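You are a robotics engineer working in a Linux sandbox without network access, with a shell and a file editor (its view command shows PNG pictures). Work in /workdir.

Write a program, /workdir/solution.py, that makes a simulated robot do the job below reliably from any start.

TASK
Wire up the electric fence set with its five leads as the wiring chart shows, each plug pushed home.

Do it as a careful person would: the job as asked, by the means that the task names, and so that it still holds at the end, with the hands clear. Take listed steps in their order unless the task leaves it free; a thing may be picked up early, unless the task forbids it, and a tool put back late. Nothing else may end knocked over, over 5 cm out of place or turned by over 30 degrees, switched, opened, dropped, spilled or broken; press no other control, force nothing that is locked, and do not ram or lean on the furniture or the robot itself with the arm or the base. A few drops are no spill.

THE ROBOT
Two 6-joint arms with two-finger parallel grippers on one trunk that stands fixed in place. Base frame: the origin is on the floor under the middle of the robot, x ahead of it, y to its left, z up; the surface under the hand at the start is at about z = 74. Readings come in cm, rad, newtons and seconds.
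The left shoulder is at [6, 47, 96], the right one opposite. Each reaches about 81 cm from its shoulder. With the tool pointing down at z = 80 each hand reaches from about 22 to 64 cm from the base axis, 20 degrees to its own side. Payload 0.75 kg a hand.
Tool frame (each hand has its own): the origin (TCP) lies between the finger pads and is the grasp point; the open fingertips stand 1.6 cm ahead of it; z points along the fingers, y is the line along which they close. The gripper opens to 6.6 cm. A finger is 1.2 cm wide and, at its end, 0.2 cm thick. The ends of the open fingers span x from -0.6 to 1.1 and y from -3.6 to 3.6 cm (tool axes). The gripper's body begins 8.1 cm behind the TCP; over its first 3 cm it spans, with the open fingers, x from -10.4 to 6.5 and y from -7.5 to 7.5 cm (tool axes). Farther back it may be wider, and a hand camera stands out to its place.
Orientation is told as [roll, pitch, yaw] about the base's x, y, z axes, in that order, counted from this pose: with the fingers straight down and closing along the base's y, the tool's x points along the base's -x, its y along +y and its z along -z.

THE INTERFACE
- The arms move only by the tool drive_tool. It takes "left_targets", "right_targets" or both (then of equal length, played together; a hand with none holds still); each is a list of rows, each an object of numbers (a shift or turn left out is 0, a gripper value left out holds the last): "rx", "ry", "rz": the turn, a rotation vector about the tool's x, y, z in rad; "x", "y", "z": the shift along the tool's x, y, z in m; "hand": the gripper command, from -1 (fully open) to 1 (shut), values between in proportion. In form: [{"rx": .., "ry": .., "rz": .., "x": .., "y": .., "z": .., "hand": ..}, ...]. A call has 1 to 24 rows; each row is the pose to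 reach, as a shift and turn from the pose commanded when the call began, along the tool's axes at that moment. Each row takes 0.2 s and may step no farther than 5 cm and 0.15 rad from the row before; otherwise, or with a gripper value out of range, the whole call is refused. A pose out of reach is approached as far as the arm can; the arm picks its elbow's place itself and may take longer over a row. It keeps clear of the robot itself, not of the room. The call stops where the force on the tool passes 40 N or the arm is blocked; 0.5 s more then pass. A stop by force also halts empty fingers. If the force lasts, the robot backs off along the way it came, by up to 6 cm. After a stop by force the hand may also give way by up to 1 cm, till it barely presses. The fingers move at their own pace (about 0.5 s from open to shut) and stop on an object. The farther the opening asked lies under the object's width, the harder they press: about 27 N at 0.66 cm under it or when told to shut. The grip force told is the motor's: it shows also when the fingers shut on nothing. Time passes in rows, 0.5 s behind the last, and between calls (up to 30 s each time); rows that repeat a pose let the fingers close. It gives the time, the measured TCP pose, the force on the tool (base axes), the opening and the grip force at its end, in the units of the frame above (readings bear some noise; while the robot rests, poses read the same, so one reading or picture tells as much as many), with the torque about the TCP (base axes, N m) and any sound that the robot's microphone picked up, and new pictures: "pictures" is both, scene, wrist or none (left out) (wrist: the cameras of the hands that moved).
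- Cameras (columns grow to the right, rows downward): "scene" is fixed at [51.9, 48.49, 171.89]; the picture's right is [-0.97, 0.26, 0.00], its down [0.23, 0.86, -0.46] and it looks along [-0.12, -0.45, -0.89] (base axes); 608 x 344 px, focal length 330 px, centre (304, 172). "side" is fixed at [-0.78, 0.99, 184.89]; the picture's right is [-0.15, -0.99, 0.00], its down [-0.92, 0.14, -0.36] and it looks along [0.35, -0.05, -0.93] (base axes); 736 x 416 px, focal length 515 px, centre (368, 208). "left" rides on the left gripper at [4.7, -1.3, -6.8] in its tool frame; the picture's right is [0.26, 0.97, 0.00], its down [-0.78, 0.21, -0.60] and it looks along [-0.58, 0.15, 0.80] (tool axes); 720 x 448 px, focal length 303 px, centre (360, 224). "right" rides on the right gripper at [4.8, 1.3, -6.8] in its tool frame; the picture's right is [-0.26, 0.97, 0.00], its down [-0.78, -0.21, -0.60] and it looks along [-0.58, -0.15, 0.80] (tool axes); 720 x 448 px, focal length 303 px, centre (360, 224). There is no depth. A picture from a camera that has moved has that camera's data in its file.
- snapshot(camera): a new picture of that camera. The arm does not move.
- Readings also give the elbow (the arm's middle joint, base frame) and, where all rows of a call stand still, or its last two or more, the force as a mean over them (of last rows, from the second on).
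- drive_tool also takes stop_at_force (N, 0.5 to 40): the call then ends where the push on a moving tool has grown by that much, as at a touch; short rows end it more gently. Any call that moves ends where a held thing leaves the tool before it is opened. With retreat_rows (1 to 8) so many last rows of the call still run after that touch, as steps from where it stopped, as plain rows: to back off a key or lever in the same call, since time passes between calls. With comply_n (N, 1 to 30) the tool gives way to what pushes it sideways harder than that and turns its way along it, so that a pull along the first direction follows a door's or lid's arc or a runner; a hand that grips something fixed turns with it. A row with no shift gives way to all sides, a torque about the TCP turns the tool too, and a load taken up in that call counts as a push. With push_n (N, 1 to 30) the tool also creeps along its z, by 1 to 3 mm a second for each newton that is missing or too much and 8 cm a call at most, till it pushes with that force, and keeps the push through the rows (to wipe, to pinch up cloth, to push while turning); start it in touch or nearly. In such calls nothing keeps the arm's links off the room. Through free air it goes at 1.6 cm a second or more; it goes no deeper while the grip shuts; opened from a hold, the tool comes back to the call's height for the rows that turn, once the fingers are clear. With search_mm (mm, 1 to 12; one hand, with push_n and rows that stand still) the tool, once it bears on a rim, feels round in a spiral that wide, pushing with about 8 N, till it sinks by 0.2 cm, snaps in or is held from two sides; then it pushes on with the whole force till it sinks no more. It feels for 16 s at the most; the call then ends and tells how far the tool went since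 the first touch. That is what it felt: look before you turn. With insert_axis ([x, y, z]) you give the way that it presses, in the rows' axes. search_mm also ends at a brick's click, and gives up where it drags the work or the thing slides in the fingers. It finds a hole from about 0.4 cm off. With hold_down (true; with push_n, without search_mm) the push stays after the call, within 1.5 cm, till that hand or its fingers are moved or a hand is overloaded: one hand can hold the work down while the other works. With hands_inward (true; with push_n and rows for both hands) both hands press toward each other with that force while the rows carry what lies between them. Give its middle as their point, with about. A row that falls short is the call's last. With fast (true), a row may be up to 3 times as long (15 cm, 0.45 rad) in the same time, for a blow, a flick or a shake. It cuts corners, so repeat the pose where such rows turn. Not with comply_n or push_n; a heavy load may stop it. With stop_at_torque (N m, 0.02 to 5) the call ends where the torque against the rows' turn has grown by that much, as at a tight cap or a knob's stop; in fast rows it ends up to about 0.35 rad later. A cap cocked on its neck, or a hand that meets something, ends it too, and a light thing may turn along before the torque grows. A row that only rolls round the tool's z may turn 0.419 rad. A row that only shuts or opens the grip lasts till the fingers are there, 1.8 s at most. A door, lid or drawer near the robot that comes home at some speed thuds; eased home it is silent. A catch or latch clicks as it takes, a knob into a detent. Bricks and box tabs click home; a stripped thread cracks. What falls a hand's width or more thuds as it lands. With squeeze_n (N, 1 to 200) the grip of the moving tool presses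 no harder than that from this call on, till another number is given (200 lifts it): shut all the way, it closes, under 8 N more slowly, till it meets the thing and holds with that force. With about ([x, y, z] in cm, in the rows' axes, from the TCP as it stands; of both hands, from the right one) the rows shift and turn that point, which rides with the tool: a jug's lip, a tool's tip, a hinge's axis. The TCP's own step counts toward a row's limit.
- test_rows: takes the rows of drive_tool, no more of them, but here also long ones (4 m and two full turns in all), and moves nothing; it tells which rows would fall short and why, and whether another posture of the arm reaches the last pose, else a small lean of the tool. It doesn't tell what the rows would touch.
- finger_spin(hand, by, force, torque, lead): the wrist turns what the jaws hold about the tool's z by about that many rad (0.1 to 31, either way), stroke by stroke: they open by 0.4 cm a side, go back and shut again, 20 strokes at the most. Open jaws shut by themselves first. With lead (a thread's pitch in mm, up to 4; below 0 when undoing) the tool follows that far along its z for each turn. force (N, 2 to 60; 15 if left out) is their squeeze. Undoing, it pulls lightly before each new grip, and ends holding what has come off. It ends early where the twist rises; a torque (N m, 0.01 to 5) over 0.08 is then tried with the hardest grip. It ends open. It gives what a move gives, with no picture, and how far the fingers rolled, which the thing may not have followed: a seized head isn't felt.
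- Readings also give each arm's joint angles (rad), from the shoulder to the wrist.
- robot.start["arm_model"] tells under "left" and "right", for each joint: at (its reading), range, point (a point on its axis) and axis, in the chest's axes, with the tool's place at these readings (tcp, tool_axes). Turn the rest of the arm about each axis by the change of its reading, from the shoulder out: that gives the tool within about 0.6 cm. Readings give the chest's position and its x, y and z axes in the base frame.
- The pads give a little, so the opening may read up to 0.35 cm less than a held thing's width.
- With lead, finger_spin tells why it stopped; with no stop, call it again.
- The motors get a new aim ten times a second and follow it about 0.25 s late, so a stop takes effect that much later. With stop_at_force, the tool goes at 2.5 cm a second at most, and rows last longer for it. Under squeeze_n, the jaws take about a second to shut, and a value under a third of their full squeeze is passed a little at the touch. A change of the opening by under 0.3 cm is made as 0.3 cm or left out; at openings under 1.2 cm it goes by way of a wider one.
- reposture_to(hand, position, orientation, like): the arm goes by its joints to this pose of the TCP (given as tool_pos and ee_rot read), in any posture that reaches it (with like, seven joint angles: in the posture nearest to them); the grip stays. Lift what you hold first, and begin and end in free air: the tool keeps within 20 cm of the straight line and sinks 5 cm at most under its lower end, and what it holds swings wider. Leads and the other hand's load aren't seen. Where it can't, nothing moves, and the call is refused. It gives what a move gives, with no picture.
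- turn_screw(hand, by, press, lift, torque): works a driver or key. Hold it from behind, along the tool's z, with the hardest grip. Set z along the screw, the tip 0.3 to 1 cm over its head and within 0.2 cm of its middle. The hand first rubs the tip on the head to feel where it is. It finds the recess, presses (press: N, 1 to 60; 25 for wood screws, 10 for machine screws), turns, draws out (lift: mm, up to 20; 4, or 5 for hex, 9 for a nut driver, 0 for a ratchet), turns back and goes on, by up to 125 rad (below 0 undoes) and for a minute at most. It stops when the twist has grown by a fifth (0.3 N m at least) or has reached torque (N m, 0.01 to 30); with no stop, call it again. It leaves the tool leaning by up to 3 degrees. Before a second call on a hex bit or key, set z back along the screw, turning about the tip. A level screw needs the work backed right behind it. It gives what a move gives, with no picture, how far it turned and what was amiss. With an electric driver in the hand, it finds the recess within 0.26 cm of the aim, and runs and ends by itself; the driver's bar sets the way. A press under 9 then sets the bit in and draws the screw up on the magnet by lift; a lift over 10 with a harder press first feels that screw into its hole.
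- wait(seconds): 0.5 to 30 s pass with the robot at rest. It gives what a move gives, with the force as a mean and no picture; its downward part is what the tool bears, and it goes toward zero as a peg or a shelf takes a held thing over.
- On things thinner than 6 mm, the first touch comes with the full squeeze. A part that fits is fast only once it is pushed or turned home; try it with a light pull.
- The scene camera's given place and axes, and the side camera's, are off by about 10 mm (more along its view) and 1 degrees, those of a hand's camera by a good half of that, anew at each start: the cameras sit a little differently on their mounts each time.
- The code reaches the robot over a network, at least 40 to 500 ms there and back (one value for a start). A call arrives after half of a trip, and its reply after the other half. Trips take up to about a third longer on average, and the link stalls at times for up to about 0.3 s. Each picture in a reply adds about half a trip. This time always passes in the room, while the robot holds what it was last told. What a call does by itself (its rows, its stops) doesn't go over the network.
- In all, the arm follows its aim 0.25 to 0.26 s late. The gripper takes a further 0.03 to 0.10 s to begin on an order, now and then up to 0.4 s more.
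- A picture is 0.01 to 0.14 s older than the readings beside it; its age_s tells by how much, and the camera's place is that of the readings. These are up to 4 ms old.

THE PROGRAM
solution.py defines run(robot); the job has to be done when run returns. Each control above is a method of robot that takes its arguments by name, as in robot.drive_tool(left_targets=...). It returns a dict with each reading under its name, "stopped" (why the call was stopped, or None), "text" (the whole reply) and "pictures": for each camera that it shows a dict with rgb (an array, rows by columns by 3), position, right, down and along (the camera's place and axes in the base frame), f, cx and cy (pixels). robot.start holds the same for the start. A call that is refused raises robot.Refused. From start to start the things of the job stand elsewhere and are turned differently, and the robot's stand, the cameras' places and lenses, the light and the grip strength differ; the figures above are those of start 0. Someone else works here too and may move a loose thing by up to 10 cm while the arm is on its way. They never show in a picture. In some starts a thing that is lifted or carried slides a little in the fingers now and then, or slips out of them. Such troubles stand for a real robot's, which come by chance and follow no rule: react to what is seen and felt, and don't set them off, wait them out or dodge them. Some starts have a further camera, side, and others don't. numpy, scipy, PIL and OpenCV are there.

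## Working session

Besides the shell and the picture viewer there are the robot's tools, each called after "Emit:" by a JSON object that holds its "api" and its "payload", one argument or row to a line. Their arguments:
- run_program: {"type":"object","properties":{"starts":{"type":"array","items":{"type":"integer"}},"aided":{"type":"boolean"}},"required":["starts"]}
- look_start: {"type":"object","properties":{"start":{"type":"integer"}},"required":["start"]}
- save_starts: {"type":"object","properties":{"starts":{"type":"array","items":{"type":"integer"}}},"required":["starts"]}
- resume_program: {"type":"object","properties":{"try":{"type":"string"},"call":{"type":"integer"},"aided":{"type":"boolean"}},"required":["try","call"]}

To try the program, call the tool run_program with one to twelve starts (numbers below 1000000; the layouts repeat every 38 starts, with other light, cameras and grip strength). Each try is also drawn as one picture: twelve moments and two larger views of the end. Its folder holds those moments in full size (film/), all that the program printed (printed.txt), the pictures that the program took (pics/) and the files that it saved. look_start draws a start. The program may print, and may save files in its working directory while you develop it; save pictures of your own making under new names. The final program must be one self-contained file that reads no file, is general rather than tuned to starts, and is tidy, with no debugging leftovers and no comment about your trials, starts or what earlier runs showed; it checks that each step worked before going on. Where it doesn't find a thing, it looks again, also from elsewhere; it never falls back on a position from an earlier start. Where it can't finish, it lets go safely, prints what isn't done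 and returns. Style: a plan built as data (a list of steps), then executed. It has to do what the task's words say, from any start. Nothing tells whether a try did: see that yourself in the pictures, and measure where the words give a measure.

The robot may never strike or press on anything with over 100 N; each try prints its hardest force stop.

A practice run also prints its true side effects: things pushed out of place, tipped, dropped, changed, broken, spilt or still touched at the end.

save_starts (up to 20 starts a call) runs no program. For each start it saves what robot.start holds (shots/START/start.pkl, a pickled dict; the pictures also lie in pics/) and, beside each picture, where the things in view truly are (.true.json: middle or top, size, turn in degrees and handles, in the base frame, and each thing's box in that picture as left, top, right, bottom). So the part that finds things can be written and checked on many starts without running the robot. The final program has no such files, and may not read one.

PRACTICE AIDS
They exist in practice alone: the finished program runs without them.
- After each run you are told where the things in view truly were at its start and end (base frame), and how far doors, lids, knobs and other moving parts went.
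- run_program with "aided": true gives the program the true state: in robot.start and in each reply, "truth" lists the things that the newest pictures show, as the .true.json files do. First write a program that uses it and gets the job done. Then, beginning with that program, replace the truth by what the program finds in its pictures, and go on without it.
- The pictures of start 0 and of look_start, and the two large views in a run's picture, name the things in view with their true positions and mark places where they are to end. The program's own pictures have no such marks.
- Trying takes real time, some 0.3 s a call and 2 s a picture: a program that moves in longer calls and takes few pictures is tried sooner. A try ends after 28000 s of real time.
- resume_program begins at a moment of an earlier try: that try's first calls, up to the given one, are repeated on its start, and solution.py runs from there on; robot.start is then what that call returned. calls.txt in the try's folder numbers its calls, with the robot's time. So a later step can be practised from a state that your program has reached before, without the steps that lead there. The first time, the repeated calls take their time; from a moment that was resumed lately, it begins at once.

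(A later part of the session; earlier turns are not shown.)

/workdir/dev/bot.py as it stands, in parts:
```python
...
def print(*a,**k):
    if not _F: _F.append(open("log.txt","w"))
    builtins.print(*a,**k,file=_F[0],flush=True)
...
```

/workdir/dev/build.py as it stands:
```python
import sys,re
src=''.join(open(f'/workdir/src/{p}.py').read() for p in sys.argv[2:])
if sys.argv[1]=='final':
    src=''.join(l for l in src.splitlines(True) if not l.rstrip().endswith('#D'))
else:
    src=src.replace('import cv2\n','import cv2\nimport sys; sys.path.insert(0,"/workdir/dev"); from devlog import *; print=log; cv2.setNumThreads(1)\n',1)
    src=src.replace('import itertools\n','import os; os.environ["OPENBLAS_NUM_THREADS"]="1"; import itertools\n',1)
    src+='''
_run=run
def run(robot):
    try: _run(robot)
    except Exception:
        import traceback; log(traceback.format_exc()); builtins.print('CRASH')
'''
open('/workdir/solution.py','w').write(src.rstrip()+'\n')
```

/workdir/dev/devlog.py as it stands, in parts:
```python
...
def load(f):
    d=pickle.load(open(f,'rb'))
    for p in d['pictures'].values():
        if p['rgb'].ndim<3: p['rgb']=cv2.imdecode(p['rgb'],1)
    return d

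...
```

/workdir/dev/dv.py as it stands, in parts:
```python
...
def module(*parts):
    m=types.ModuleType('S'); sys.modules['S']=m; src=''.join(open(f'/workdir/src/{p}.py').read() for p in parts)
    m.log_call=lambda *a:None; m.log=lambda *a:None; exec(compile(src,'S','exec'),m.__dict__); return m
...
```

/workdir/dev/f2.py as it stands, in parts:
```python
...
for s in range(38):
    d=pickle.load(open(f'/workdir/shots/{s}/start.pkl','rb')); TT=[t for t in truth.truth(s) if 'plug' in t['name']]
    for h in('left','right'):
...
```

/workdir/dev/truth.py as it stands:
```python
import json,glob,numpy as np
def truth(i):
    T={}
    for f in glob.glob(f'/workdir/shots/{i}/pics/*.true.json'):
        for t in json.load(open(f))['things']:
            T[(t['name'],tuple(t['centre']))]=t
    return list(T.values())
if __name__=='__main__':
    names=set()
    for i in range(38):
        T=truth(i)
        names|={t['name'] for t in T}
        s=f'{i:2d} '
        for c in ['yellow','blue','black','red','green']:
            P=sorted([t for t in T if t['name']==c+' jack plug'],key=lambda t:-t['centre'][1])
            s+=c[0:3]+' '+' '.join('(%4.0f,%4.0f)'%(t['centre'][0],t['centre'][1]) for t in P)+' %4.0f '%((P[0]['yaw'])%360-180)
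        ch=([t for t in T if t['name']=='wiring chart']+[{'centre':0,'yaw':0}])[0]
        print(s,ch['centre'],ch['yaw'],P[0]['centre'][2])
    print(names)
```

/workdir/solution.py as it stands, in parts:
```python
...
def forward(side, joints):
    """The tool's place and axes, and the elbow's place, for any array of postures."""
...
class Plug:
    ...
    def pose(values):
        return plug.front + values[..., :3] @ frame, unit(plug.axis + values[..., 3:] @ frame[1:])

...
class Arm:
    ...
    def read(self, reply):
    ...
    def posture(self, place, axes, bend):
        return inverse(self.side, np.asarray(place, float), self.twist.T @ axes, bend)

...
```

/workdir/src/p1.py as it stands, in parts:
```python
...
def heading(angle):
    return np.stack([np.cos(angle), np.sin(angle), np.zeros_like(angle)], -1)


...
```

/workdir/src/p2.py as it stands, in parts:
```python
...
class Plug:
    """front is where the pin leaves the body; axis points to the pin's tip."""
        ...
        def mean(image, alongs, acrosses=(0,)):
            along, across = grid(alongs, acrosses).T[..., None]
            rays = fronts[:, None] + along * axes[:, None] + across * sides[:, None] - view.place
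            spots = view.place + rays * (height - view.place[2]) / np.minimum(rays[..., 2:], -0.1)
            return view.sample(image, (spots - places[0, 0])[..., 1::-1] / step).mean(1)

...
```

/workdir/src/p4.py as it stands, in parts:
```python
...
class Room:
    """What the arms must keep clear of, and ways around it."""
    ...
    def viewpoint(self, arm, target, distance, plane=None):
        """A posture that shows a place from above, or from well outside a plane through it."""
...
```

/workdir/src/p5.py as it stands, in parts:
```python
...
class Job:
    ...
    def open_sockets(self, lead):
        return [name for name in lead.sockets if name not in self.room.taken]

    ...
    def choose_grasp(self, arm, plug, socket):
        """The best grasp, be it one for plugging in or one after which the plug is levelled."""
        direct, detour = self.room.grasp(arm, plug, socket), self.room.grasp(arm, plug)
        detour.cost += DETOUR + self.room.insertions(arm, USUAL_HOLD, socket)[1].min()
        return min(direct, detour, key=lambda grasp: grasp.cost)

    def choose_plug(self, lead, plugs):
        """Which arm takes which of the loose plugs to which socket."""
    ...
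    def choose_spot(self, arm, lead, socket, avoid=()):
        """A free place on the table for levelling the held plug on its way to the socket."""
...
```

View /workdir/start0/pics/000_scene.png

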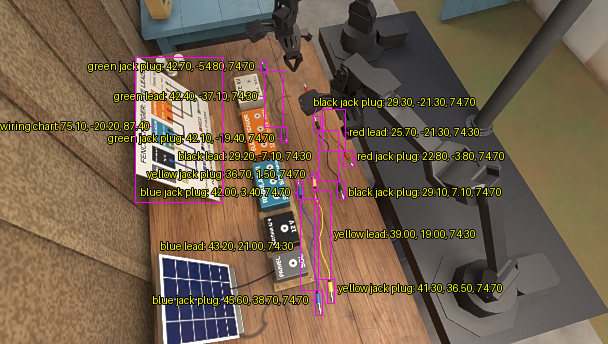

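View /workdir/start0/pics/000_side.png

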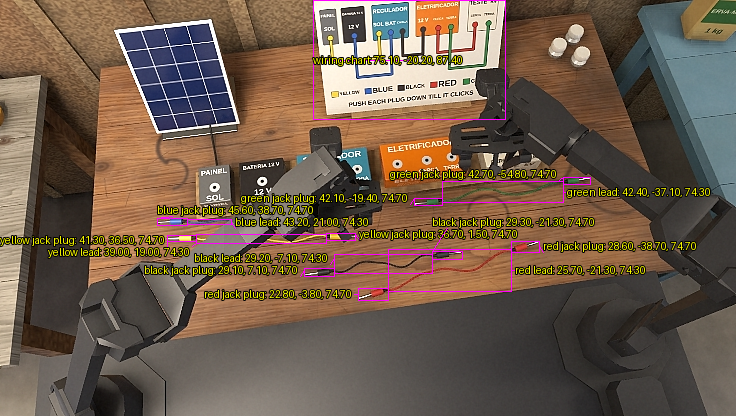

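```bash
cd /workdir/dev; cat > plan_test.py <<'EOF'
from dv import *
import truth, json
S=module('p1','p2','p3','p4','p5'); S.log_truth=lambda *a:None
def true_plugs(s):
    out={}
    for c in('yellow','blue','black','red','green'):
        P=sorted([t for t in truth.truth(s) if t['name']==c+' jack plug'],key=lambda t:-t['centre'][1]); out[c]=[]
        for t,base in zip(P,(90,-90)):
            a=S.heading(np.radians(base+t['yaw']-180)); out[c].append(S.Plug(np.array(t['centre'])+0.33*a,a))
    return out
def board_of(s):
    P=true_plugs(s); x=max(p.front[0] for c in('yellow','green') for p in P[c]); y=np.mean([p.front[1] for c in P for p in P[c]])
    known={0:(50,27.5),1:(50,32.5),2:(50,27.5),7:(60,22.5),8:(55,32.5),11:(60,22.5),13:(55,22.5),22:(50,27.5),26:(55,27.5),35:(50,37.5),6:(50,17.5),31:(55,32.5),19:(55,22.5)}
    return known.get(s,(max(50,5*round((x+7.5)/5)),5*round((y+36-2.5)/5)+2.5))
if __name__=='__main__':
  for s in map(int,sys.argv[1:]):
    d=pickle.load(open(f'/workdir/shots/{s}/start.pkl','rb')); job=S.Job(types.SimpleNamespace(start=d)); job.room=S.Room((*board_of(s),0)); T=true_plugs(s); job.loose={l:T[l.colour] for l in S.WIRING_CHART}; out=f'{s} {board_of(s)}'; t0=time.time()
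    for lead in sorted(S.WIRING_CHART,key=lambda l:-np.mean([p.front[0] for p in job.loose[l]])):
        try:
            side,plug,name=job.choose_plug(lead,job.loose[lead]); arm=job.arms[side]; so=job.room.sockets[name]
            g=job.choose_grasp(arm,plug,so); job.room.taken.add(name)
            other=job.open_sockets(lead)[0]
            # second plug: 11 cm before the board, pointing at the robot
            res=[]
            for dy in (-8,0,8):
                a=S.heading(np.radians(180-dy*4)); p2=S.Plug(np.array([so[0]-13,so[1]+dy,74.685]),a)
                job.tried.clear()
                try:
                    sd,_,_=job.choose_plug(lead,[p2]); g2=job.choose_grasp(job.arms[sd],p2,job.room.sockets[other]); res.append(f'{sd[0]}{np.degrees(g2.angle):.0f}/{g2.cost:.0f}')
                except S.Trouble: res.append('X')
            out+=f' | {lead.colour[:3]} {side[0]}{list(S.SOCKET_NAMES).index(name)} {np.degrees(g.angle):.0f}/{g.cost:.1f} '+','.join(res); job.room.taken.add(other)
        except S.Trouble as e: out+=f' | {lead.colour} {e}'
    print(out,'%.1fs'%(time.time()-t0))
EOF
OPENBLAS_NUM_THREADS=1 python plan_test.py $(seq 0 37)
```

```text
0 (50, 27.5) | blu l1 80/3.0 l90/3,l100/4,l90/3 | gre r9 80/3.2 r90/3,r100/5,r90/3 | yel l2 60/1.7 l90/4,l100/4,l90/3 | bla r4 60/0.8 r90/3,r100/4,r90/5 | red r8 55/1.2 r90/3,r100/5,r90/3 2.6s
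1 (50, 32.5) | yel l2 60/2.0 l90/3,l100/4,l90/3 | gre r9 60/2.3 r90/3,r100/5,r90/3 | red r8 55/1.2 r90/3,r100/4,r90/3 | blu l3 55/0.7 l90/4,l100/4,l90/3 | bla l4 60/1.5 r90/3,r110/4,l90/5 2.6s
2 (50, 27.5) | gre r9 90/6.4 r90/3,r100/5,r90/3 | yel l2 60/2.1 l90/4,l100/4,l90/3 | blu l3 60/1.0 l90/7,l100/4,l90/3 | red r8 55/1.1 r90/3,r100/5,r90/3 | bla r5 55/1.8 r90/3,r100/4,r90/3 2.5s
3 (50, 27.5) | yel l2 60/1.7 l90/4,l100/4,l90/3 | gre r7 60/1.6 r90/4,r100/4,r90/4 | red r8 55/1.2 r90/3,r100/5,r90/3 | bla r5 55/0.9 r90/3,r100/4,r90/3 | blu l1 90/8.4 l90/3,l100/4,l90/3 2.4s
4 (50, 22.5) | yel l0 60/2.1 l90/3,l100/4,l90/3 | gre r7 80/3.0 r90/4,r100/5,r90/4 | blu l3 55/0.9 r90/6,l110/5,l90/4 | red r6 55/1.3 r90/4,r100/4,r90/4 | bla r5 55/0.9 r90/3,r100/4,r90/3 2.3s
5 (50, 22.5) | gre r7 60/3.1 r90/4,r100/5,r90/4 | yel l0 55/1.9 l90/3,l100/4,l90/3 | blu l3 60/1.2 r90/6,l110/5,l90/4 | red r6 55/1.7 r90/4,r100/4,r90/4 | bla r4 55/2.4 r90/3,r100/4,r90/3 2.6s
6 (50, 17.5) | yel r2 80/3.0 X,l110/5,l90/4 | blu l1 55/0.9 r100/4,l100/5,l90/5 | gre r9 55/1.6 r90/3,r100/5,r90/3 | red r6 55/1.3 r90/4,r100/4,r90/4 | bla r5 55/1.0 r90/3,r100/4,r90/3 2.4s
7 (60, 22.5) | yel l0 60/3.9 l90/4,l100/5,l90/4 | gre r9 55/1.8 r90/3,r100/4,r90/3 | blu l1 55/1.0 r120/6,l100/6,l90/6 | red r6 55/1.0 r90/4,r100/4,r90/4 | bla r4 60/1.0 r90/3,r100/4,r90/7 2.5s
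8 (55, 32.5) | gre r7 60/2.7 r90/3,r100/4,r90/3 | yel l2 60/1.5 l90/4,l100/4,l90/3 | red r6 55/0.9 r90/3,r100/4,r90/3 | blu l3 60/0.8 l90/6,l100/4,l90/3 | bla r5 55/0.9 r90/4,r100/4,l110/4 2.5s
9 (50, 27.5) | gre r7 80/3.0 r90/4,r100/4,r90/4 | yel l2 60/1.8 l90/4,l100/4,l90/3 | red r6 55/1.1 r90/3,r100/4,r90/3 | blu l1 55/1.0 l90/3,l100/4,l90/3 | bla r4 60/1.7 r90/3,r100/4,r90/5 2.5s
10 (50, 27.5) | yel l2 60/2.5 l90/4,l100/4,l90/3 | red r6 55/1.1 r90/3,r100/4,r90/3 | gre r9 55/1.4 r90/3,r100/5,r90/3 | blu l3 60/1.5 l90/7,l100/4,l90/3 | bla r5 55/1.0 r90/3,r100/4,r90/3 2.4s
11 (60, 22.5) | gre r7 60/3.0 r90/4,r100/4,r90/4 | yel l0 80/3.0 l90/4,l100/5,l90/4 | blu l1 55/1.1 r120/6,l100/6,l90/6 | red r6 55/1.0 r90/4,r100/4,r90/4 | bla r4 55/0.6 r90/3,r100/4,r90/7 2.4s
12 (50, 27.5) | yel l2 60/2.5 l90/4,l100/4,l90/3 | gre r9 55/2.3 r90/3,r100/5,r90/3 | red r8 60/1.4 r90/3,r100/5,r90/3 | blu l3 60/0.8 l90/7,l100/4,l90/3 | bla r4 80/3.4 r90/3,r100/4,r90/5 2.3s
13 (55, 22.5) | gre r9 80/3.2 r90/3,r100/4,r90/3 | blu l1 55/1.0 l90/5,l100/5,l90/5 | red r6 55/1.2 r90/4,r100/4,r90/4 | bla r5 55/1.0 r90/3,r100/4,r90/3 | yel l0 55/1.2 l90/4,l100/4,l90/4 2.4s
14 (50, 27.5) | yel l2 60/2.0 l90/4,l100/4,l90/3 | gre r7 55/1.2 r90/4,r100/4,r90/4 | red r8 55/1.3 r90/3,r100/5,r90/3 | bla r4 55/3.6 r90/3,r100/4,r90/5 | blu l1 90/7.1 l90/3,l100/4,l90/3 2.4s
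15 (50, 32.5) | yel l2 60/1.0 l90/3,l100/4,l90/3 | gre r9 55/1.3 r90/3,r100/5,r90/3 | red r8 55/1.4 r90/3,r100/4,r90/3 | blu l1 60/2.7 l90/3,l100/4,l90/3 | bla r5 90/6.7 r90/3,r100/4,r90/4 2.5s
16 (50, 17.5) | gre r9 80/3.2 r90/3,r100/5,r90/3 | yel l0 55/1.9 l90/4,l100/4,l90/4 | red r6 55/1.3 r90/4,r100/4,r90/4 | bla r5 55/1.0 r90/3,r100/4,r90/3 | blu l1 55/0.9 r100/4,l100/5,l90/5 2.5s
17 (50, 27.5) | yel l2 60/2.6 l90/4,l100/4,l90/3 | gre r9 55/2.3 r90/3,r100/5,r90/3 | blu l3 60/0.8 l90/7,l100/4,l90/3 | red r6 55/1.2 r90/3,r100/4,r90/3 | bla r4 55/2.9 r90/3,r100/4,r90/5 2.5s
18 (50, 32.5) | gre r7 60/3.5 r90/3,r100/4,r90/3 | yel l2 60/2.8 l90/3,l100/4,l90/3 | red r8 55/1.4 r90/3,r100/4,r90/3 | blu l3 60/2.4 l90/4,l100/4,l90/3 | bla r5 55/0.9 r90/3,r100/4,r90/4 2.5s
19 (55, 22.5) | yel l0 90/3.3 l90/4,l100/4,l90/4 | gre r7 60/3.0 r90/4,r100/4,r90/4 | red r6 55/1.2 r90/4,r100/4,r90/4 | bla r4 55/0.9 r90/3,r100/4,r90/4 | blu l1 60/1.2 l90/5,l100/5,l90/5 2.7s
20 (50, 27.5) | yel l2 60/2.8 l90/4,l100/4,l90/3 | gre r9 60/2.0 r90/3,r100/5,r90/3 | red r6 55/1.3 r90/3,r100/4,r90/3 | bla r4 60/0.8 r90/3,r100/4,r90/5 | blu l3 60/1.4 l90/7,l100/4,l90/3 2.5s
21 (50, 37.5) | gre r7 60/2.9 r90/3,r100/4,r90/3 | yel l2 60/2.6 l90/3,l100/4,l90/3 | red r6 55/0.7 r90/3,r100/4,r90/3 | bla l4 55/0.9 r100/4,l100/4,l90/4 | blu l1 55/1.1 l90/3,l100/4,l90/3 2.5s
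22 (50, 27.5) | red r6 60/2.1 r90/3,r100/4,r90/3 | yel l2 60/2.2 l90/4,l100/4,l90/3 | gre r9 60/2.4 r90/3,r100/5,r90/3 | blu l1 55/1.0 l90/3,l100/4,l90/3 | bla r4 60/2.0 r90/3,r100/4,r90/5 2.4s
23 (55, 22.5) | gre r7 55/2.0 r90/4,r100/4,r90/4 | yel l2 55/0.7 X,l110/4,l90/3 | red r6 55/1.3 r90/4,r100/4,r90/4 | blu l1 55/1.7 l90/5,l100/5,l90/5 | bla r4 60/2.3 r90/3,r100/4,r90/4 2.5s
24 (50, 27.5) | gre r7 60/3.1 r90/4,r100/4,r90/4 | yel l2 60/2.5 l90/4,l100/4,l90/3 | blu l3 55/0.6 l90/7,l100/4,l90/3 | red r6 55/1.2 r90/3,r100/4,r90/3 | bla r4 90/6.9 r90/3,r100/4,r90/5 2.3s
25 (50, 27.5) | yel l2 60/1.7 l90/4,l100/4,l90/3 | red r6 55/1.1 r90/3,r100/4,r90/3 | gre r9 55/1.4 r90/3,r100/5,r90/3 | bla r4 60/0.9 r90/3,r100/4,r90/5 | blu l3 60/1.7 l90/7,l100/4,l90/3 2.3s
26 (55, 27.5) | yel l2 60/1.6 l90/6,l100/4,l90/3 | gre r7 60/2.0 r90/4,r100/4,r90/4 | red r6 55/1.0 r90/3,r100/4,r90/3 | bla r5 55/1.0 r90/3,r100/4,r90/3 | blu l1 55/1.0 l90/4,l100/4,l90/4 2.3s
27 (50, 27.5) | yel l2 60/2.5 l90/4,l100/4,l90/3 | gre r7 55/1.2 r90/4,r100/4,r90/4 | red r8 55/1.2 r90/3,r100/5,r90/3 | blu l3 60/1.9 l90/7,l100/4,l90/3 | bla r5 60/1.2 r90/3,r100/4,r90/3 2.4s
28 (50, 37.5) | yel l2 60/2.5 l90/3,l100/4,l90/3 | gre r7 60/1.4 r90/3,r100/4,r90/3 | blu l3 55/1.0 l90/3,l100/4,l90/3 | bla l5 55/1.0 r90/4,r100/4,l90/3 | red r6 60/2.1 r90/3,r100/4,r90/3 2.3s
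29 (55, 27.5) | gre r9 60/3.0 r90/3,r100/4,r90/3 | yel l2 60/2.5 l90/6,l100/4,l90/3 | red r6 55/1.0 r90/3,r100/4,r90/3 | blu l3 60/1.6 X,l110/4,l90/3 | bla r4 55/0.7 r90/3,r100/4,r90/7 2.3s
30 (50, 27.5) | yel l2 60/2.6 l90/4,l100/4,l90/3 | gre r7 80/3.0 r90/4,r100/4,r90/4 | red r6 55/1.1 r90/3,r100/4,r90/3 | blu l3 60/1.1 l90/7,l100/4,l90/3 | bla r4 55/0.7 r90/3,r100/4,r90/5 2.4s
31 (55, 32.5) | gre r7 60/2.7 r90/3,r100/4,r90/3 | yel l2 60/2.5 l90/4,l100/4,l90/3 | blu l3 55/0.7 l90/6,l100/4,l90/3 | red r8 55/1.2 r90/3,r100/4,r90/3 | bla r5 55/1.0 r90/4,r100/4,l110/4 2.4s
32 (55, 22.5) | gre r7 60/3.0 r90/4,r100/4,r90/4 | yel l2 60/2.6 X,l110/4,l90/3 | red r6 55/1.1 r90/4,r100/4,r90/4 | blu l1 55/1.0 l90/5,l100/5,l90/5 | bla r5 55/1.1 r90/3,r100/4,r90/3 2.4s
33 (55, 27.5) | yel l2 60/2.5 l90/6,l100/4,l90/3 | gre r9 55/1.5 r90/3,r100/4,r90/3 | red r8 55/1.3 r90/3,r100/4,r90/3 | bla r5 60/1.3 r90/3,r100/4,r90/3 | blu l1 55/1.1 l90/4,l100/4,l90/4 2.4s
34 (50, 27.5) | gre r9 60/3.4 r90/3,r100/5,r90/3 | yel l2 60/2.6 l90/4,l100/4,l90/3 | red r6 55/1.2 r90/3,r100/4,r90/3 | blu l3 60/0.8 l90/7,l100/4,l90/3 | bla r4 90/9.0 r90/3,r100/4,r90/5 2.4s
35 (50, 37.5) | gre r7 60/2.6 r90/3,r100/4,r90/3 | yel l2 60/1.4 l90/3,l100/4,l90/3 | red r8 55/1.2 r90/3,r100/4,r90/3 | bla r5 55/0.9 r90/4,r100/4,l90/3 | blu l1 90/8.3 l90/3,l100/4,l90/3 2.5s
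36 (50, 22.5) | gre r9 60/3.0 r90/3,r100/5,r90/3 | yel l0 60/1.3 l90/3,l100/4,l90/3 | red r6 55/1.2 r90/4,r100/4,r90/4 | blu r3 55/1.0 r90/6,l110/5,l90/4 | bla r5 90/7.5 r90/3,r100/4,r90/3 2.5s
37 (50, 27.5) | red r8 60/1.4 r90/3,r100/5,r90/3 | yel l2 60/2.5 l90/4,l100/4,l90/3 | gre r7 55/1.1 r90/4,r100/4,r90/4 | blu l3 60/1.2 l90/7,l100/4,l90/3 | bla r5 60/2.5 r90/3,r100/4,r90/3 2.6s
```

```bash
cd /workdir; python dev/build.py final p1 p2 p3 p4 p5; python -m pyflakes solution.py 2>&1 | head; cat > dev/names.py <<'EOF'
import ast,sys,builtins
src=open('/workdir/solution.py').read(); tree=ast.parse(src)
defined=set(dir(builtins))
for n in ast.walk(tree):
    if isinstance(n,(ast.FunctionDef,ast.ClassDef)): defined.add(n.name)
    elif isinstance(n,ast.Name) and isinstance(n.ctx,ast.Store): defined.add(n.id)
    elif isinstance(n,ast.arg): defined.add(n.arg)
    elif isinstance(n,(ast.Import,ast.ImportFrom)): defined|={(a.asname or a.name).split('.')[0] for a in n.names}
    elif isinstance(n,ast.ExceptHandler) and n.name: defined.add(n.name)
used={n.id for n in ast.walk(tree) if isinstance(n,ast.Name) and isinstance(n.ctx,ast.Load)}
attrs={n.attr for n in ast.walk(tree) if isinstance(n,ast.Attribute)}
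print('undefined',used-defined)
print('unused',sorted(defined-used-attrs-set(dir(builtins))))
print('long lines',sum(len(l)>100 for l in src.splitlines()),'of',len(src.splitlines()))
EOF
python dev/names.py
cd dev; cat > h2.py <<'EOF'
from plan_test import *
s=0
d=pickle.load(open(f'/workdir/shots/{s}/start.pkl','rb')); job=S.Job(types.SimpleNamespace(start=d)); job.room=S.Room((*board_of(s),0)); T=true_plugs(s); job.loose={l:T[l.colour] for l in S.WIRING_CHART}
S.log=print; np.set_printoptions(precision=2,suppress=True,linewidth=200)
for lead in S.WIRING_CHART:
    job.loose[lead]=[]
    job.room.taken.add(lead.sockets[0]); so=job.room.sockets[lead.sockets[0]]
    p2=S.Plug(np.array([so[0]-13,so[1],74.685]),S.heading(np.radians(180)))
    sd,_,name=job.choose_plug(lead,[p2]); arm=job.arms[sd]; g=job.choose_grasp(arm,p2,job.room.sockets[name])
    pl,ax=g.pose(p2); arm.joints=arm.posture(pl+[0,0,3.5],ax); arm.place=pl+[0,0,3.5]
    t0=time.time(); spot=job.choose_spot(arm,lead,job.room.sockets[name]); print(lead.colour,sd,so,job.room.sockets[name],'q',arm.joints,'->',arm.posture(*S.LEVELLING.pose(spot)),'%.2fs'%(time.time()-t0))
    job.room.taken.add(name)
for side,y in (("right",-30),("left",16)):
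    arm=job.arms[side]; job.room=S.Room()
    for x,a in ((30,0),(34,0),(27,0),(40,0),(49,0),(58,0),(53,10),(45,-10),(56,-8)):
        q,c=job.room.viewpoint(arm,np.array([x,y+a,74.]),38); pl,ax,_=S.forward(side,q); print(side,x,y+a,'cost %.1f'%c,pl,ax[:,2],q)
EOF
OPENBLAS_NUM_THREADS=1 python h2.py
```

```text
python3.13: No module named pyflakes
undefined set()
unused ['_', '__init__', 'attempt']
long lines 24 of 1354
spot [31.   27.5  74.69] [-0.77 -0.64  0.  ] cost 2.3
yellow left [50.   27.5  80.22] [50.    6.2  80.22] q [ 0.6   0.35  2.11 -0.19  0.55  0.75] -> [0.28 0.62 2.   0.63 1.04 0.51] 0.29s
spot [28.   14.   74.69] [-0.77 -0.64  0.  ] cost 2.3
blue left [50.   17.   80.22] [50.    1.   80.22] q [ 0.81  0.5   1.82 -0.19  0.71  0.95] -> [0.63 0.67 1.86 0.8  0.98 0.74] 0.36s
spot [38.5  -4.2  74.69] [0.17 0.98 0.  ] cost 3.6
black right [50.   -4.2  80.22] [ 50.   -13.3   80.22] q [ 0.98  0.77  1.3  -0.17  0.98  1.07] -> [0.76 0.69 1.81 1.39 0.38 1.24] 0.42s
spot [ 32.5  -14.    74.69] [-0.5   0.87  0.  ] cost 2.8
red right [ 50.   -20.    80.22] [ 50.   -36.5   80.22] q [ 0.75  0.45  1.92 -0.2   0.66  0.9 ] -> [0.55 0.65 1.91 0.97 0.84 0.83] 0.46s
spot [ 32.5  -19.7   74.69] [-0.5   0.87  0.  ] cost 3.1
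green right [ 50.   -25.7   80.22] [ 50.   -42.5   80.22] q [ 0.64  0.37  2.07 -0.19  0.57  0.79] -> [0.42 0.61 2.02 0.94 0.86 0.7 ] 0.54s
right 30 -30 cost 0.0 [ 26.28 -31.   104.02] [-0.07 -0.02 -1.  ] [ 0.65 -0.29  1.94  0.03  1.55  0.38]
right 34 -30 cost 0.0 [ 30.28 -31.   104.02] [-0.07 -0.02 -1.  ] [ 0.57 -0.18  1.84  0.02  1.55  0.31]
right 27 -30 cost 0.3 [ 28.55 -31.   104.21] [-0.24 -0.02 -0.97] [ 0.54 -0.13  1.8   0.11  1.69  0.28]
right 40 -30 cost 0.0 [ 36.28 -31.   104.02] [-0.07 -0.02 -1.  ] [ 0.48 -0.01  1.65  0.01  1.57  0.22]
right 49 -30 cost 0.0 [ 45.28 -31.   104.02] [-0.07 -0.02 -1.  ] [0.38 0.27 1.28 0.01 1.66 0.12]
right 58 -30 cost 5.3 [ 49.12 -31.   102.92] [ 0.11 -0.02 -0.99] [ 0.38  0.28  1.3  -0.06  1.47  0.12]
right 53 -20 cost 1.0 [ 34.76 -21.    98.14] [ 0.44 -0.02 -0.9 ] [ 0.92 -0.04  1.95 -0.44  1.    0.87]
right 45 -40 cost 0.0 [ 41.28 -41.   104.02] [-0.07 -0.02 -1.  ] [ 0.17  0.04  1.59 -0.01  1.58 -0.09]
right 56 -38 cost 5.0 [ 52.28 -39.   104.02] [-0.07 -0.02 -1.  ] [ 0.17  0.46  0.99 -0.01  1.76 -0.09]
left 30 16 cost 0.0 [ 26.28  17.   104.02] [-0.07  0.02 -1.  ] [0.95 0.04 1.58 0.04 1.57 0.69]
left 34 16 cost 0.0 [ 30.28  17.   104.02] [-0.07  0.02 -1.  ] [0.87 0.13 1.48 0.04 1.59 0.61]
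left 27 16 cost 0.3 [ 28.55  17.   104.21] [-0.24  0.02 -0.97] [0.84 0.17 1.44 0.17 1.71 0.58]
left 40 16 cost 0.0 [ 36.28  17.   104.02] [-0.07  0.02 -1.  ] [0.77 0.27 1.28 0.03 1.66 0.51]
left 49 16 cost 0.0 [ 45.28  17.   104.02] [-0.07  0.02 -1.  ] [0.64 0.57 0.79 0.03 1.84 0.39]
left 58 16 cost 5.3 [ 49.12  17.   102.92] [ 0.11  0.02 -0.99] [ 0.64  0.58  0.83 -0.08  1.66  0.37]
left 53 26 cost 1.0 [34.76 27.   98.14] [ 0.44  0.02 -0.9 ] [ 0.8  -0.18  2.11 -0.42  0.94  0.74]
left 45 6 cost 0.3 [ 41.28  12.2  103.39] [-0.07 -0.16 -0.99] [0.71 0.45 1.02 0.16 1.61 0.46]
left 56 8 cost 5.5 [ 47.16  14.11 102.3 ] [ 0.11 -0.16 -0.98] [0.65 0.48 1.02 0.06 1.46 0.38]
```

```bash
cd /workdir; python dev/build.py dev p1 p2 p3 p4 p5
```

```text
(no output)
```

Emit:
{"api": "run_program", "payload": {
  "starts": [0,2,7,35],
  "aided": true
}}

```text
start 0: the program ran to its end; ended at 1099 s after 762 calls; force stops 0; side effects: none; picture: runs/024_start0/film.png
truly, at the start (base frame, cm): yellow lead middle [39.0, 19.0, 74.3]; yellow jack plug middle [41.3, 36.5, 74.7], turned 172.0 degrees; yellow jack plug middle [36.7, 1.5, 74.7], turned 172.0 degrees; blue lead middle [43.2, 21.0, 74.3]; blue jack plug middle [45.6, 38.7, 74.7], turned 174.0 degrees; blue jack plug middle [42.0, 3.4, 74.7], turned 174.0 degrees; black lead middle [29.2, -7.1, 74.3]; black jack plug middle [29.1, 7.1, 74.7], turned -180.0 degrees; black jack plug middle [29.3, -21.3, 74.7], turned -180.0 degrees; red lead middle [25.7, -21.3, 74.3]; red jack plug middle [22.8, -3.8, 74.7], turned -171.0 degrees; red jack plug middle [28.6, -38.7, 74.7], turned -171.0 degrees; green lead middle [42.4, -37.1, 74.3]; green jack plug middle [42.1, -19.4, 74.7], turned -179.0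 degrees; green jack plug middle [42.7, -54.8, 74.7], turned -179.0 degrees; wiring chart middle [75.1, -20.2, 87.4], turned -91.0 degrees
truly, at the end (base frame, cm): yellow lead middle [49.5, 17.5, 86.5]; yellow jack plug middle [50.0, 27.5, 80.5], turned -17.0 degrees; yellow jack plug middle [50.0, 6.2, 80.5], turned 92.0 degrees; blue lead middle [45.3, 10.0, 83.4]; blue jack plug middle [50.0, 17.0, 80.5], turned -83.0 degrees; black lead middle [52.1, -8.5, 88.2]; black jack plug middle [50.0, -4.2, 80.5], turned -89.0 degrees; black jack plug middle [50.0, -13.3, 80.5], turned 120.0 degrees; red lead middle [49.7, -26.9, 89.1]; red jack plug middle [50.0, -20.0, 80.5], turned -28.0 degrees; red jack plug middle [50.0, -36.5, 80.5], turned 93.0 degrees; green lead middle [52.2, -33.3, 86.2]; green jack plug middle [50.0, -25.7, 80.5], turned -22.0 degrees; green jack plug middle [50.0, -42.5, 80.5], turned 86.0 degrees

start 2: the program ran to its end; ended at 1074 s after 695 calls; force stops 1, the hardest at 40 N; side effects: none; picture: runs/024_start2/film.png
truly, at the start (base frame, cm): yellow lead middle [39.6, 14.6, 74.3]; yellow jack plug middle [41.6, 32.2, 74.7], turned 174.0 degrees; yellow jack plug middle [37.7, -3.0, 74.7], turned 174.0 degrees; blue lead middle [32.7, 16.7, 74.3]; blue jack plug middle [31.5, 34.3, 74.7], turned -176.0 degrees; blue jack plug middle [33.9, -1.0, 74.7], turned -176.0 degrees; black lead middle [25.4, -16.5, 74.3]; black jack plug middle [22.8, -2.6, 74.7], turned -169.0 degrees; black jack plug middle [28.1, -30.5, 74.7], turned -169.0 degrees; red lead middle [29.0, -31.9, 74.3]; red jack plug middle [30.9, -14.3, 74.7], turned 174.0 degrees; red jack plug middle [27.1, -49.5, 74.7], turned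 174.0 degrees; green lead middle [42.4, -23.1, 74.3]; green jack plug middle [42.4, -5.5, 74.7], turned -180.0 degrees; green jack plug middle [42.4, -40.8, 74.7], turned -180.0 degrees
truly, at the end (base frame, cm): yellow lead middle [47.6, 17.1, 85.9]; yellow jack plug middle [50.0, 27.5, 80.5], turned -82.0 degrees; yellow jack plug middle [50.0, 6.2, 80.7], turned 39.0 degrees; blue lead middle [46.2, 10.4, 82.4]; blue jack plug middle [36.4, 20.1, 74.7], turned 48.0 degrees; blue jack plug middle [50.0, 1.0, 80.6], turned 76.0 degrees; black lead middle [52.1, -7.3, 86.8]; black jack plug middle [50.0, -4.2, 80.5], turned -59.0 degrees; black jack plug middle [50.0, -13.3, 80.6], turned 96.0 degrees; red lead middle [44.4, -26.3, 79.7]; red jack plug middle [50.0, -20.0, 80.5], turned -81.0 degrees; red jack plug middle [31.8, -34.2, 75.1], turned 125.0 degrees; green lead middle [51.4, -34.5, 89.6]; green jack plug middle [50.0, -25.7, 80.7], turned -82.0 degrees; green jack plug middle [50.0, -42.5, 80.5], turned 57.0 degrees

start 7: the program ran to its end; ended at 931 s after 587 calls; force stops 0; side effects: none; picture: runs/024_start7/film.png
truly, at the start (base frame, cm): yellow lead middle [51.5, 10.8, 74.3]; yellow jack plug middle [51.7, 28.5, 74.7], turned 179.0 degrees; yellow jack plug middle [51.2, -6.9, 74.7], turned 179.0 degrees; blue lead middle [44.8, 11.8, 74.3]; blue jack plug middle [46.7, 29.4, 74.7], turned 174.0 degrees; blue jack plug middle [42.8, -5.8, 74.7], turned 174.0 degrees; black lead middle [35.8, -20.8, 74.3]; black jack plug middle [37.2, -6.6, 74.7], turned 174.0 degrees; black jack plug middle [34.4, -34.9, 74.7], turned 174.0 degrees; red lead middle [40.5, -34.9, 74.3]; red jack plug middle [43.7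, -17.4, 74.7], turned 170.0 degrees; red jack plug middle [37.3, -52.3, 74.7], turned 170.0 degrees; green lead middle [46.2, -39.2, 74.3]; green jack plug middle [50.4, -22.0, 74.7], turned 166.0 degrees; green jack plug middle [42.1, -56.4, 74.7], turned 166.0 degrees
truly, at the end (base frame, cm): yellow lead middle [60.3, 12.4, 83.1]; yellow jack plug middle [60.0, 22.5, 80.5], turned -139.0 degrees; yellow jack plug middle [60.0, 1.2, 80.9], turned 173.0 degrees; blue lead middle [56.0, 4.8, 86.1]; blue jack plug middle [60.0, 12.0, 80.8], turned -95.0 degrees; blue jack plug middle [60.0, -4.0, 80.5], turned 45.0 degrees; black lead middle [35.8, -20.8, 74.3]; black jack plug middle [37.2, -6.6, 74.7], turned 174.0 degrees; black jack plug middle [34.4, -34.9, 74.7], turned 174.0 degrees; red lead middle [61.3, -34.9, 84.3]; red jack plug middle [60.0, -25.0, 80.5], turned -86.0 degrees; red jack plug middle [60.0, -41.5, 81.5], turned 50.0 degrees; green lead middle [61.2, -37.8, 88.9]; green jack plug middle [60.0, -30.7, 80.5], turned -37.0 degrees; green jack plug middle [60.0, -47.5, 80.5], turned 71.0 degrees

start 35: the program ran to its end; ended at 971 s after 492 calls; force stops 0; side effects: none; picture: runs/024_start35/film.png
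truly, at the start (base frame, cm): yellow lead middle [37.7, 25.6, 74.3]; yellow jack plug middle [38.8, 43.3, 74.7], turned 176.0 degrees; yellow jack plug middle [36.6, 8.0, 74.7], turned 176.0 degrees; blue lead middle [22.6, 20.9, 74.3]; blue jack plug middle [23.1, 38.5, 74.7], turned 178.0 degrees; blue jack plug middle [22.0, 3.2, 74.7], turned 178.0 degrees; black lead middle [27.8, -5.1, 74.3]; black jack plug middle [28.2, 9.1, 74.7], turned 178.0 degrees; black jack plug middle [27.4, -19.3, 74.7], turned 178.0 degrees; red lead middle [29.1, -19.1, 74.3]; red jack plug middle [32.3, -1.7, 74.7], turned 169.0 degrees; red jack plug middle [25.9, -36.5, 74.7], turned 169.0 degrees; green lead middle [40.3, -16.8, 74.3]; green jack plug middle [41.5, 0.9, 74.7], turned 176.0 degrees; green jack plug middle [39.1, -34.4, 74.7], turned 176.0 degrees; wiring chart middle [68.4, 9.7, 87.4], turned -91.0 degrees
truly, at the end (base frame, cm): yellow lead middle [50.3, 27.3, 88.2]; yellow jack plug middle [50.0, 37.5, 80.5], turned -18.0 degrees; yellow jack plug middle [50.0, 16.2, 80.5], turned 85.0 degrees; blue lead middle [49.2, 18.2, 89.2]; blue jack plug middle [50.0, 27.0, 80.5], turned -64.0 degrees; blue jack plug middle [50.0, 11.0, 80.5], turned -74.0 degrees; black lead middle [48.8, 2.6, 87.4]; black jack plug middle [50.0, 5.8, 80.6], turned -50.0 degrees; black jack plug middle [50.0, -3.3, 80.5], turned 89.0 degrees; red lead middle [49.7, -16.8, 89.0]; red jack plug middle [50.0, -10.0, 80.5], turned -42.0 degrees; red jack plug middle [50.0, -26.5, 80.5], turned 96.0 degrees; green lead middle [50.8, -22.7, 88.9]; green jack plug middle [50.0, -15.7, 80.5], turned -8.0 degrees; green jack plug middle [50.0, -32.5, 80.5], turned 79.0 degrees
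```

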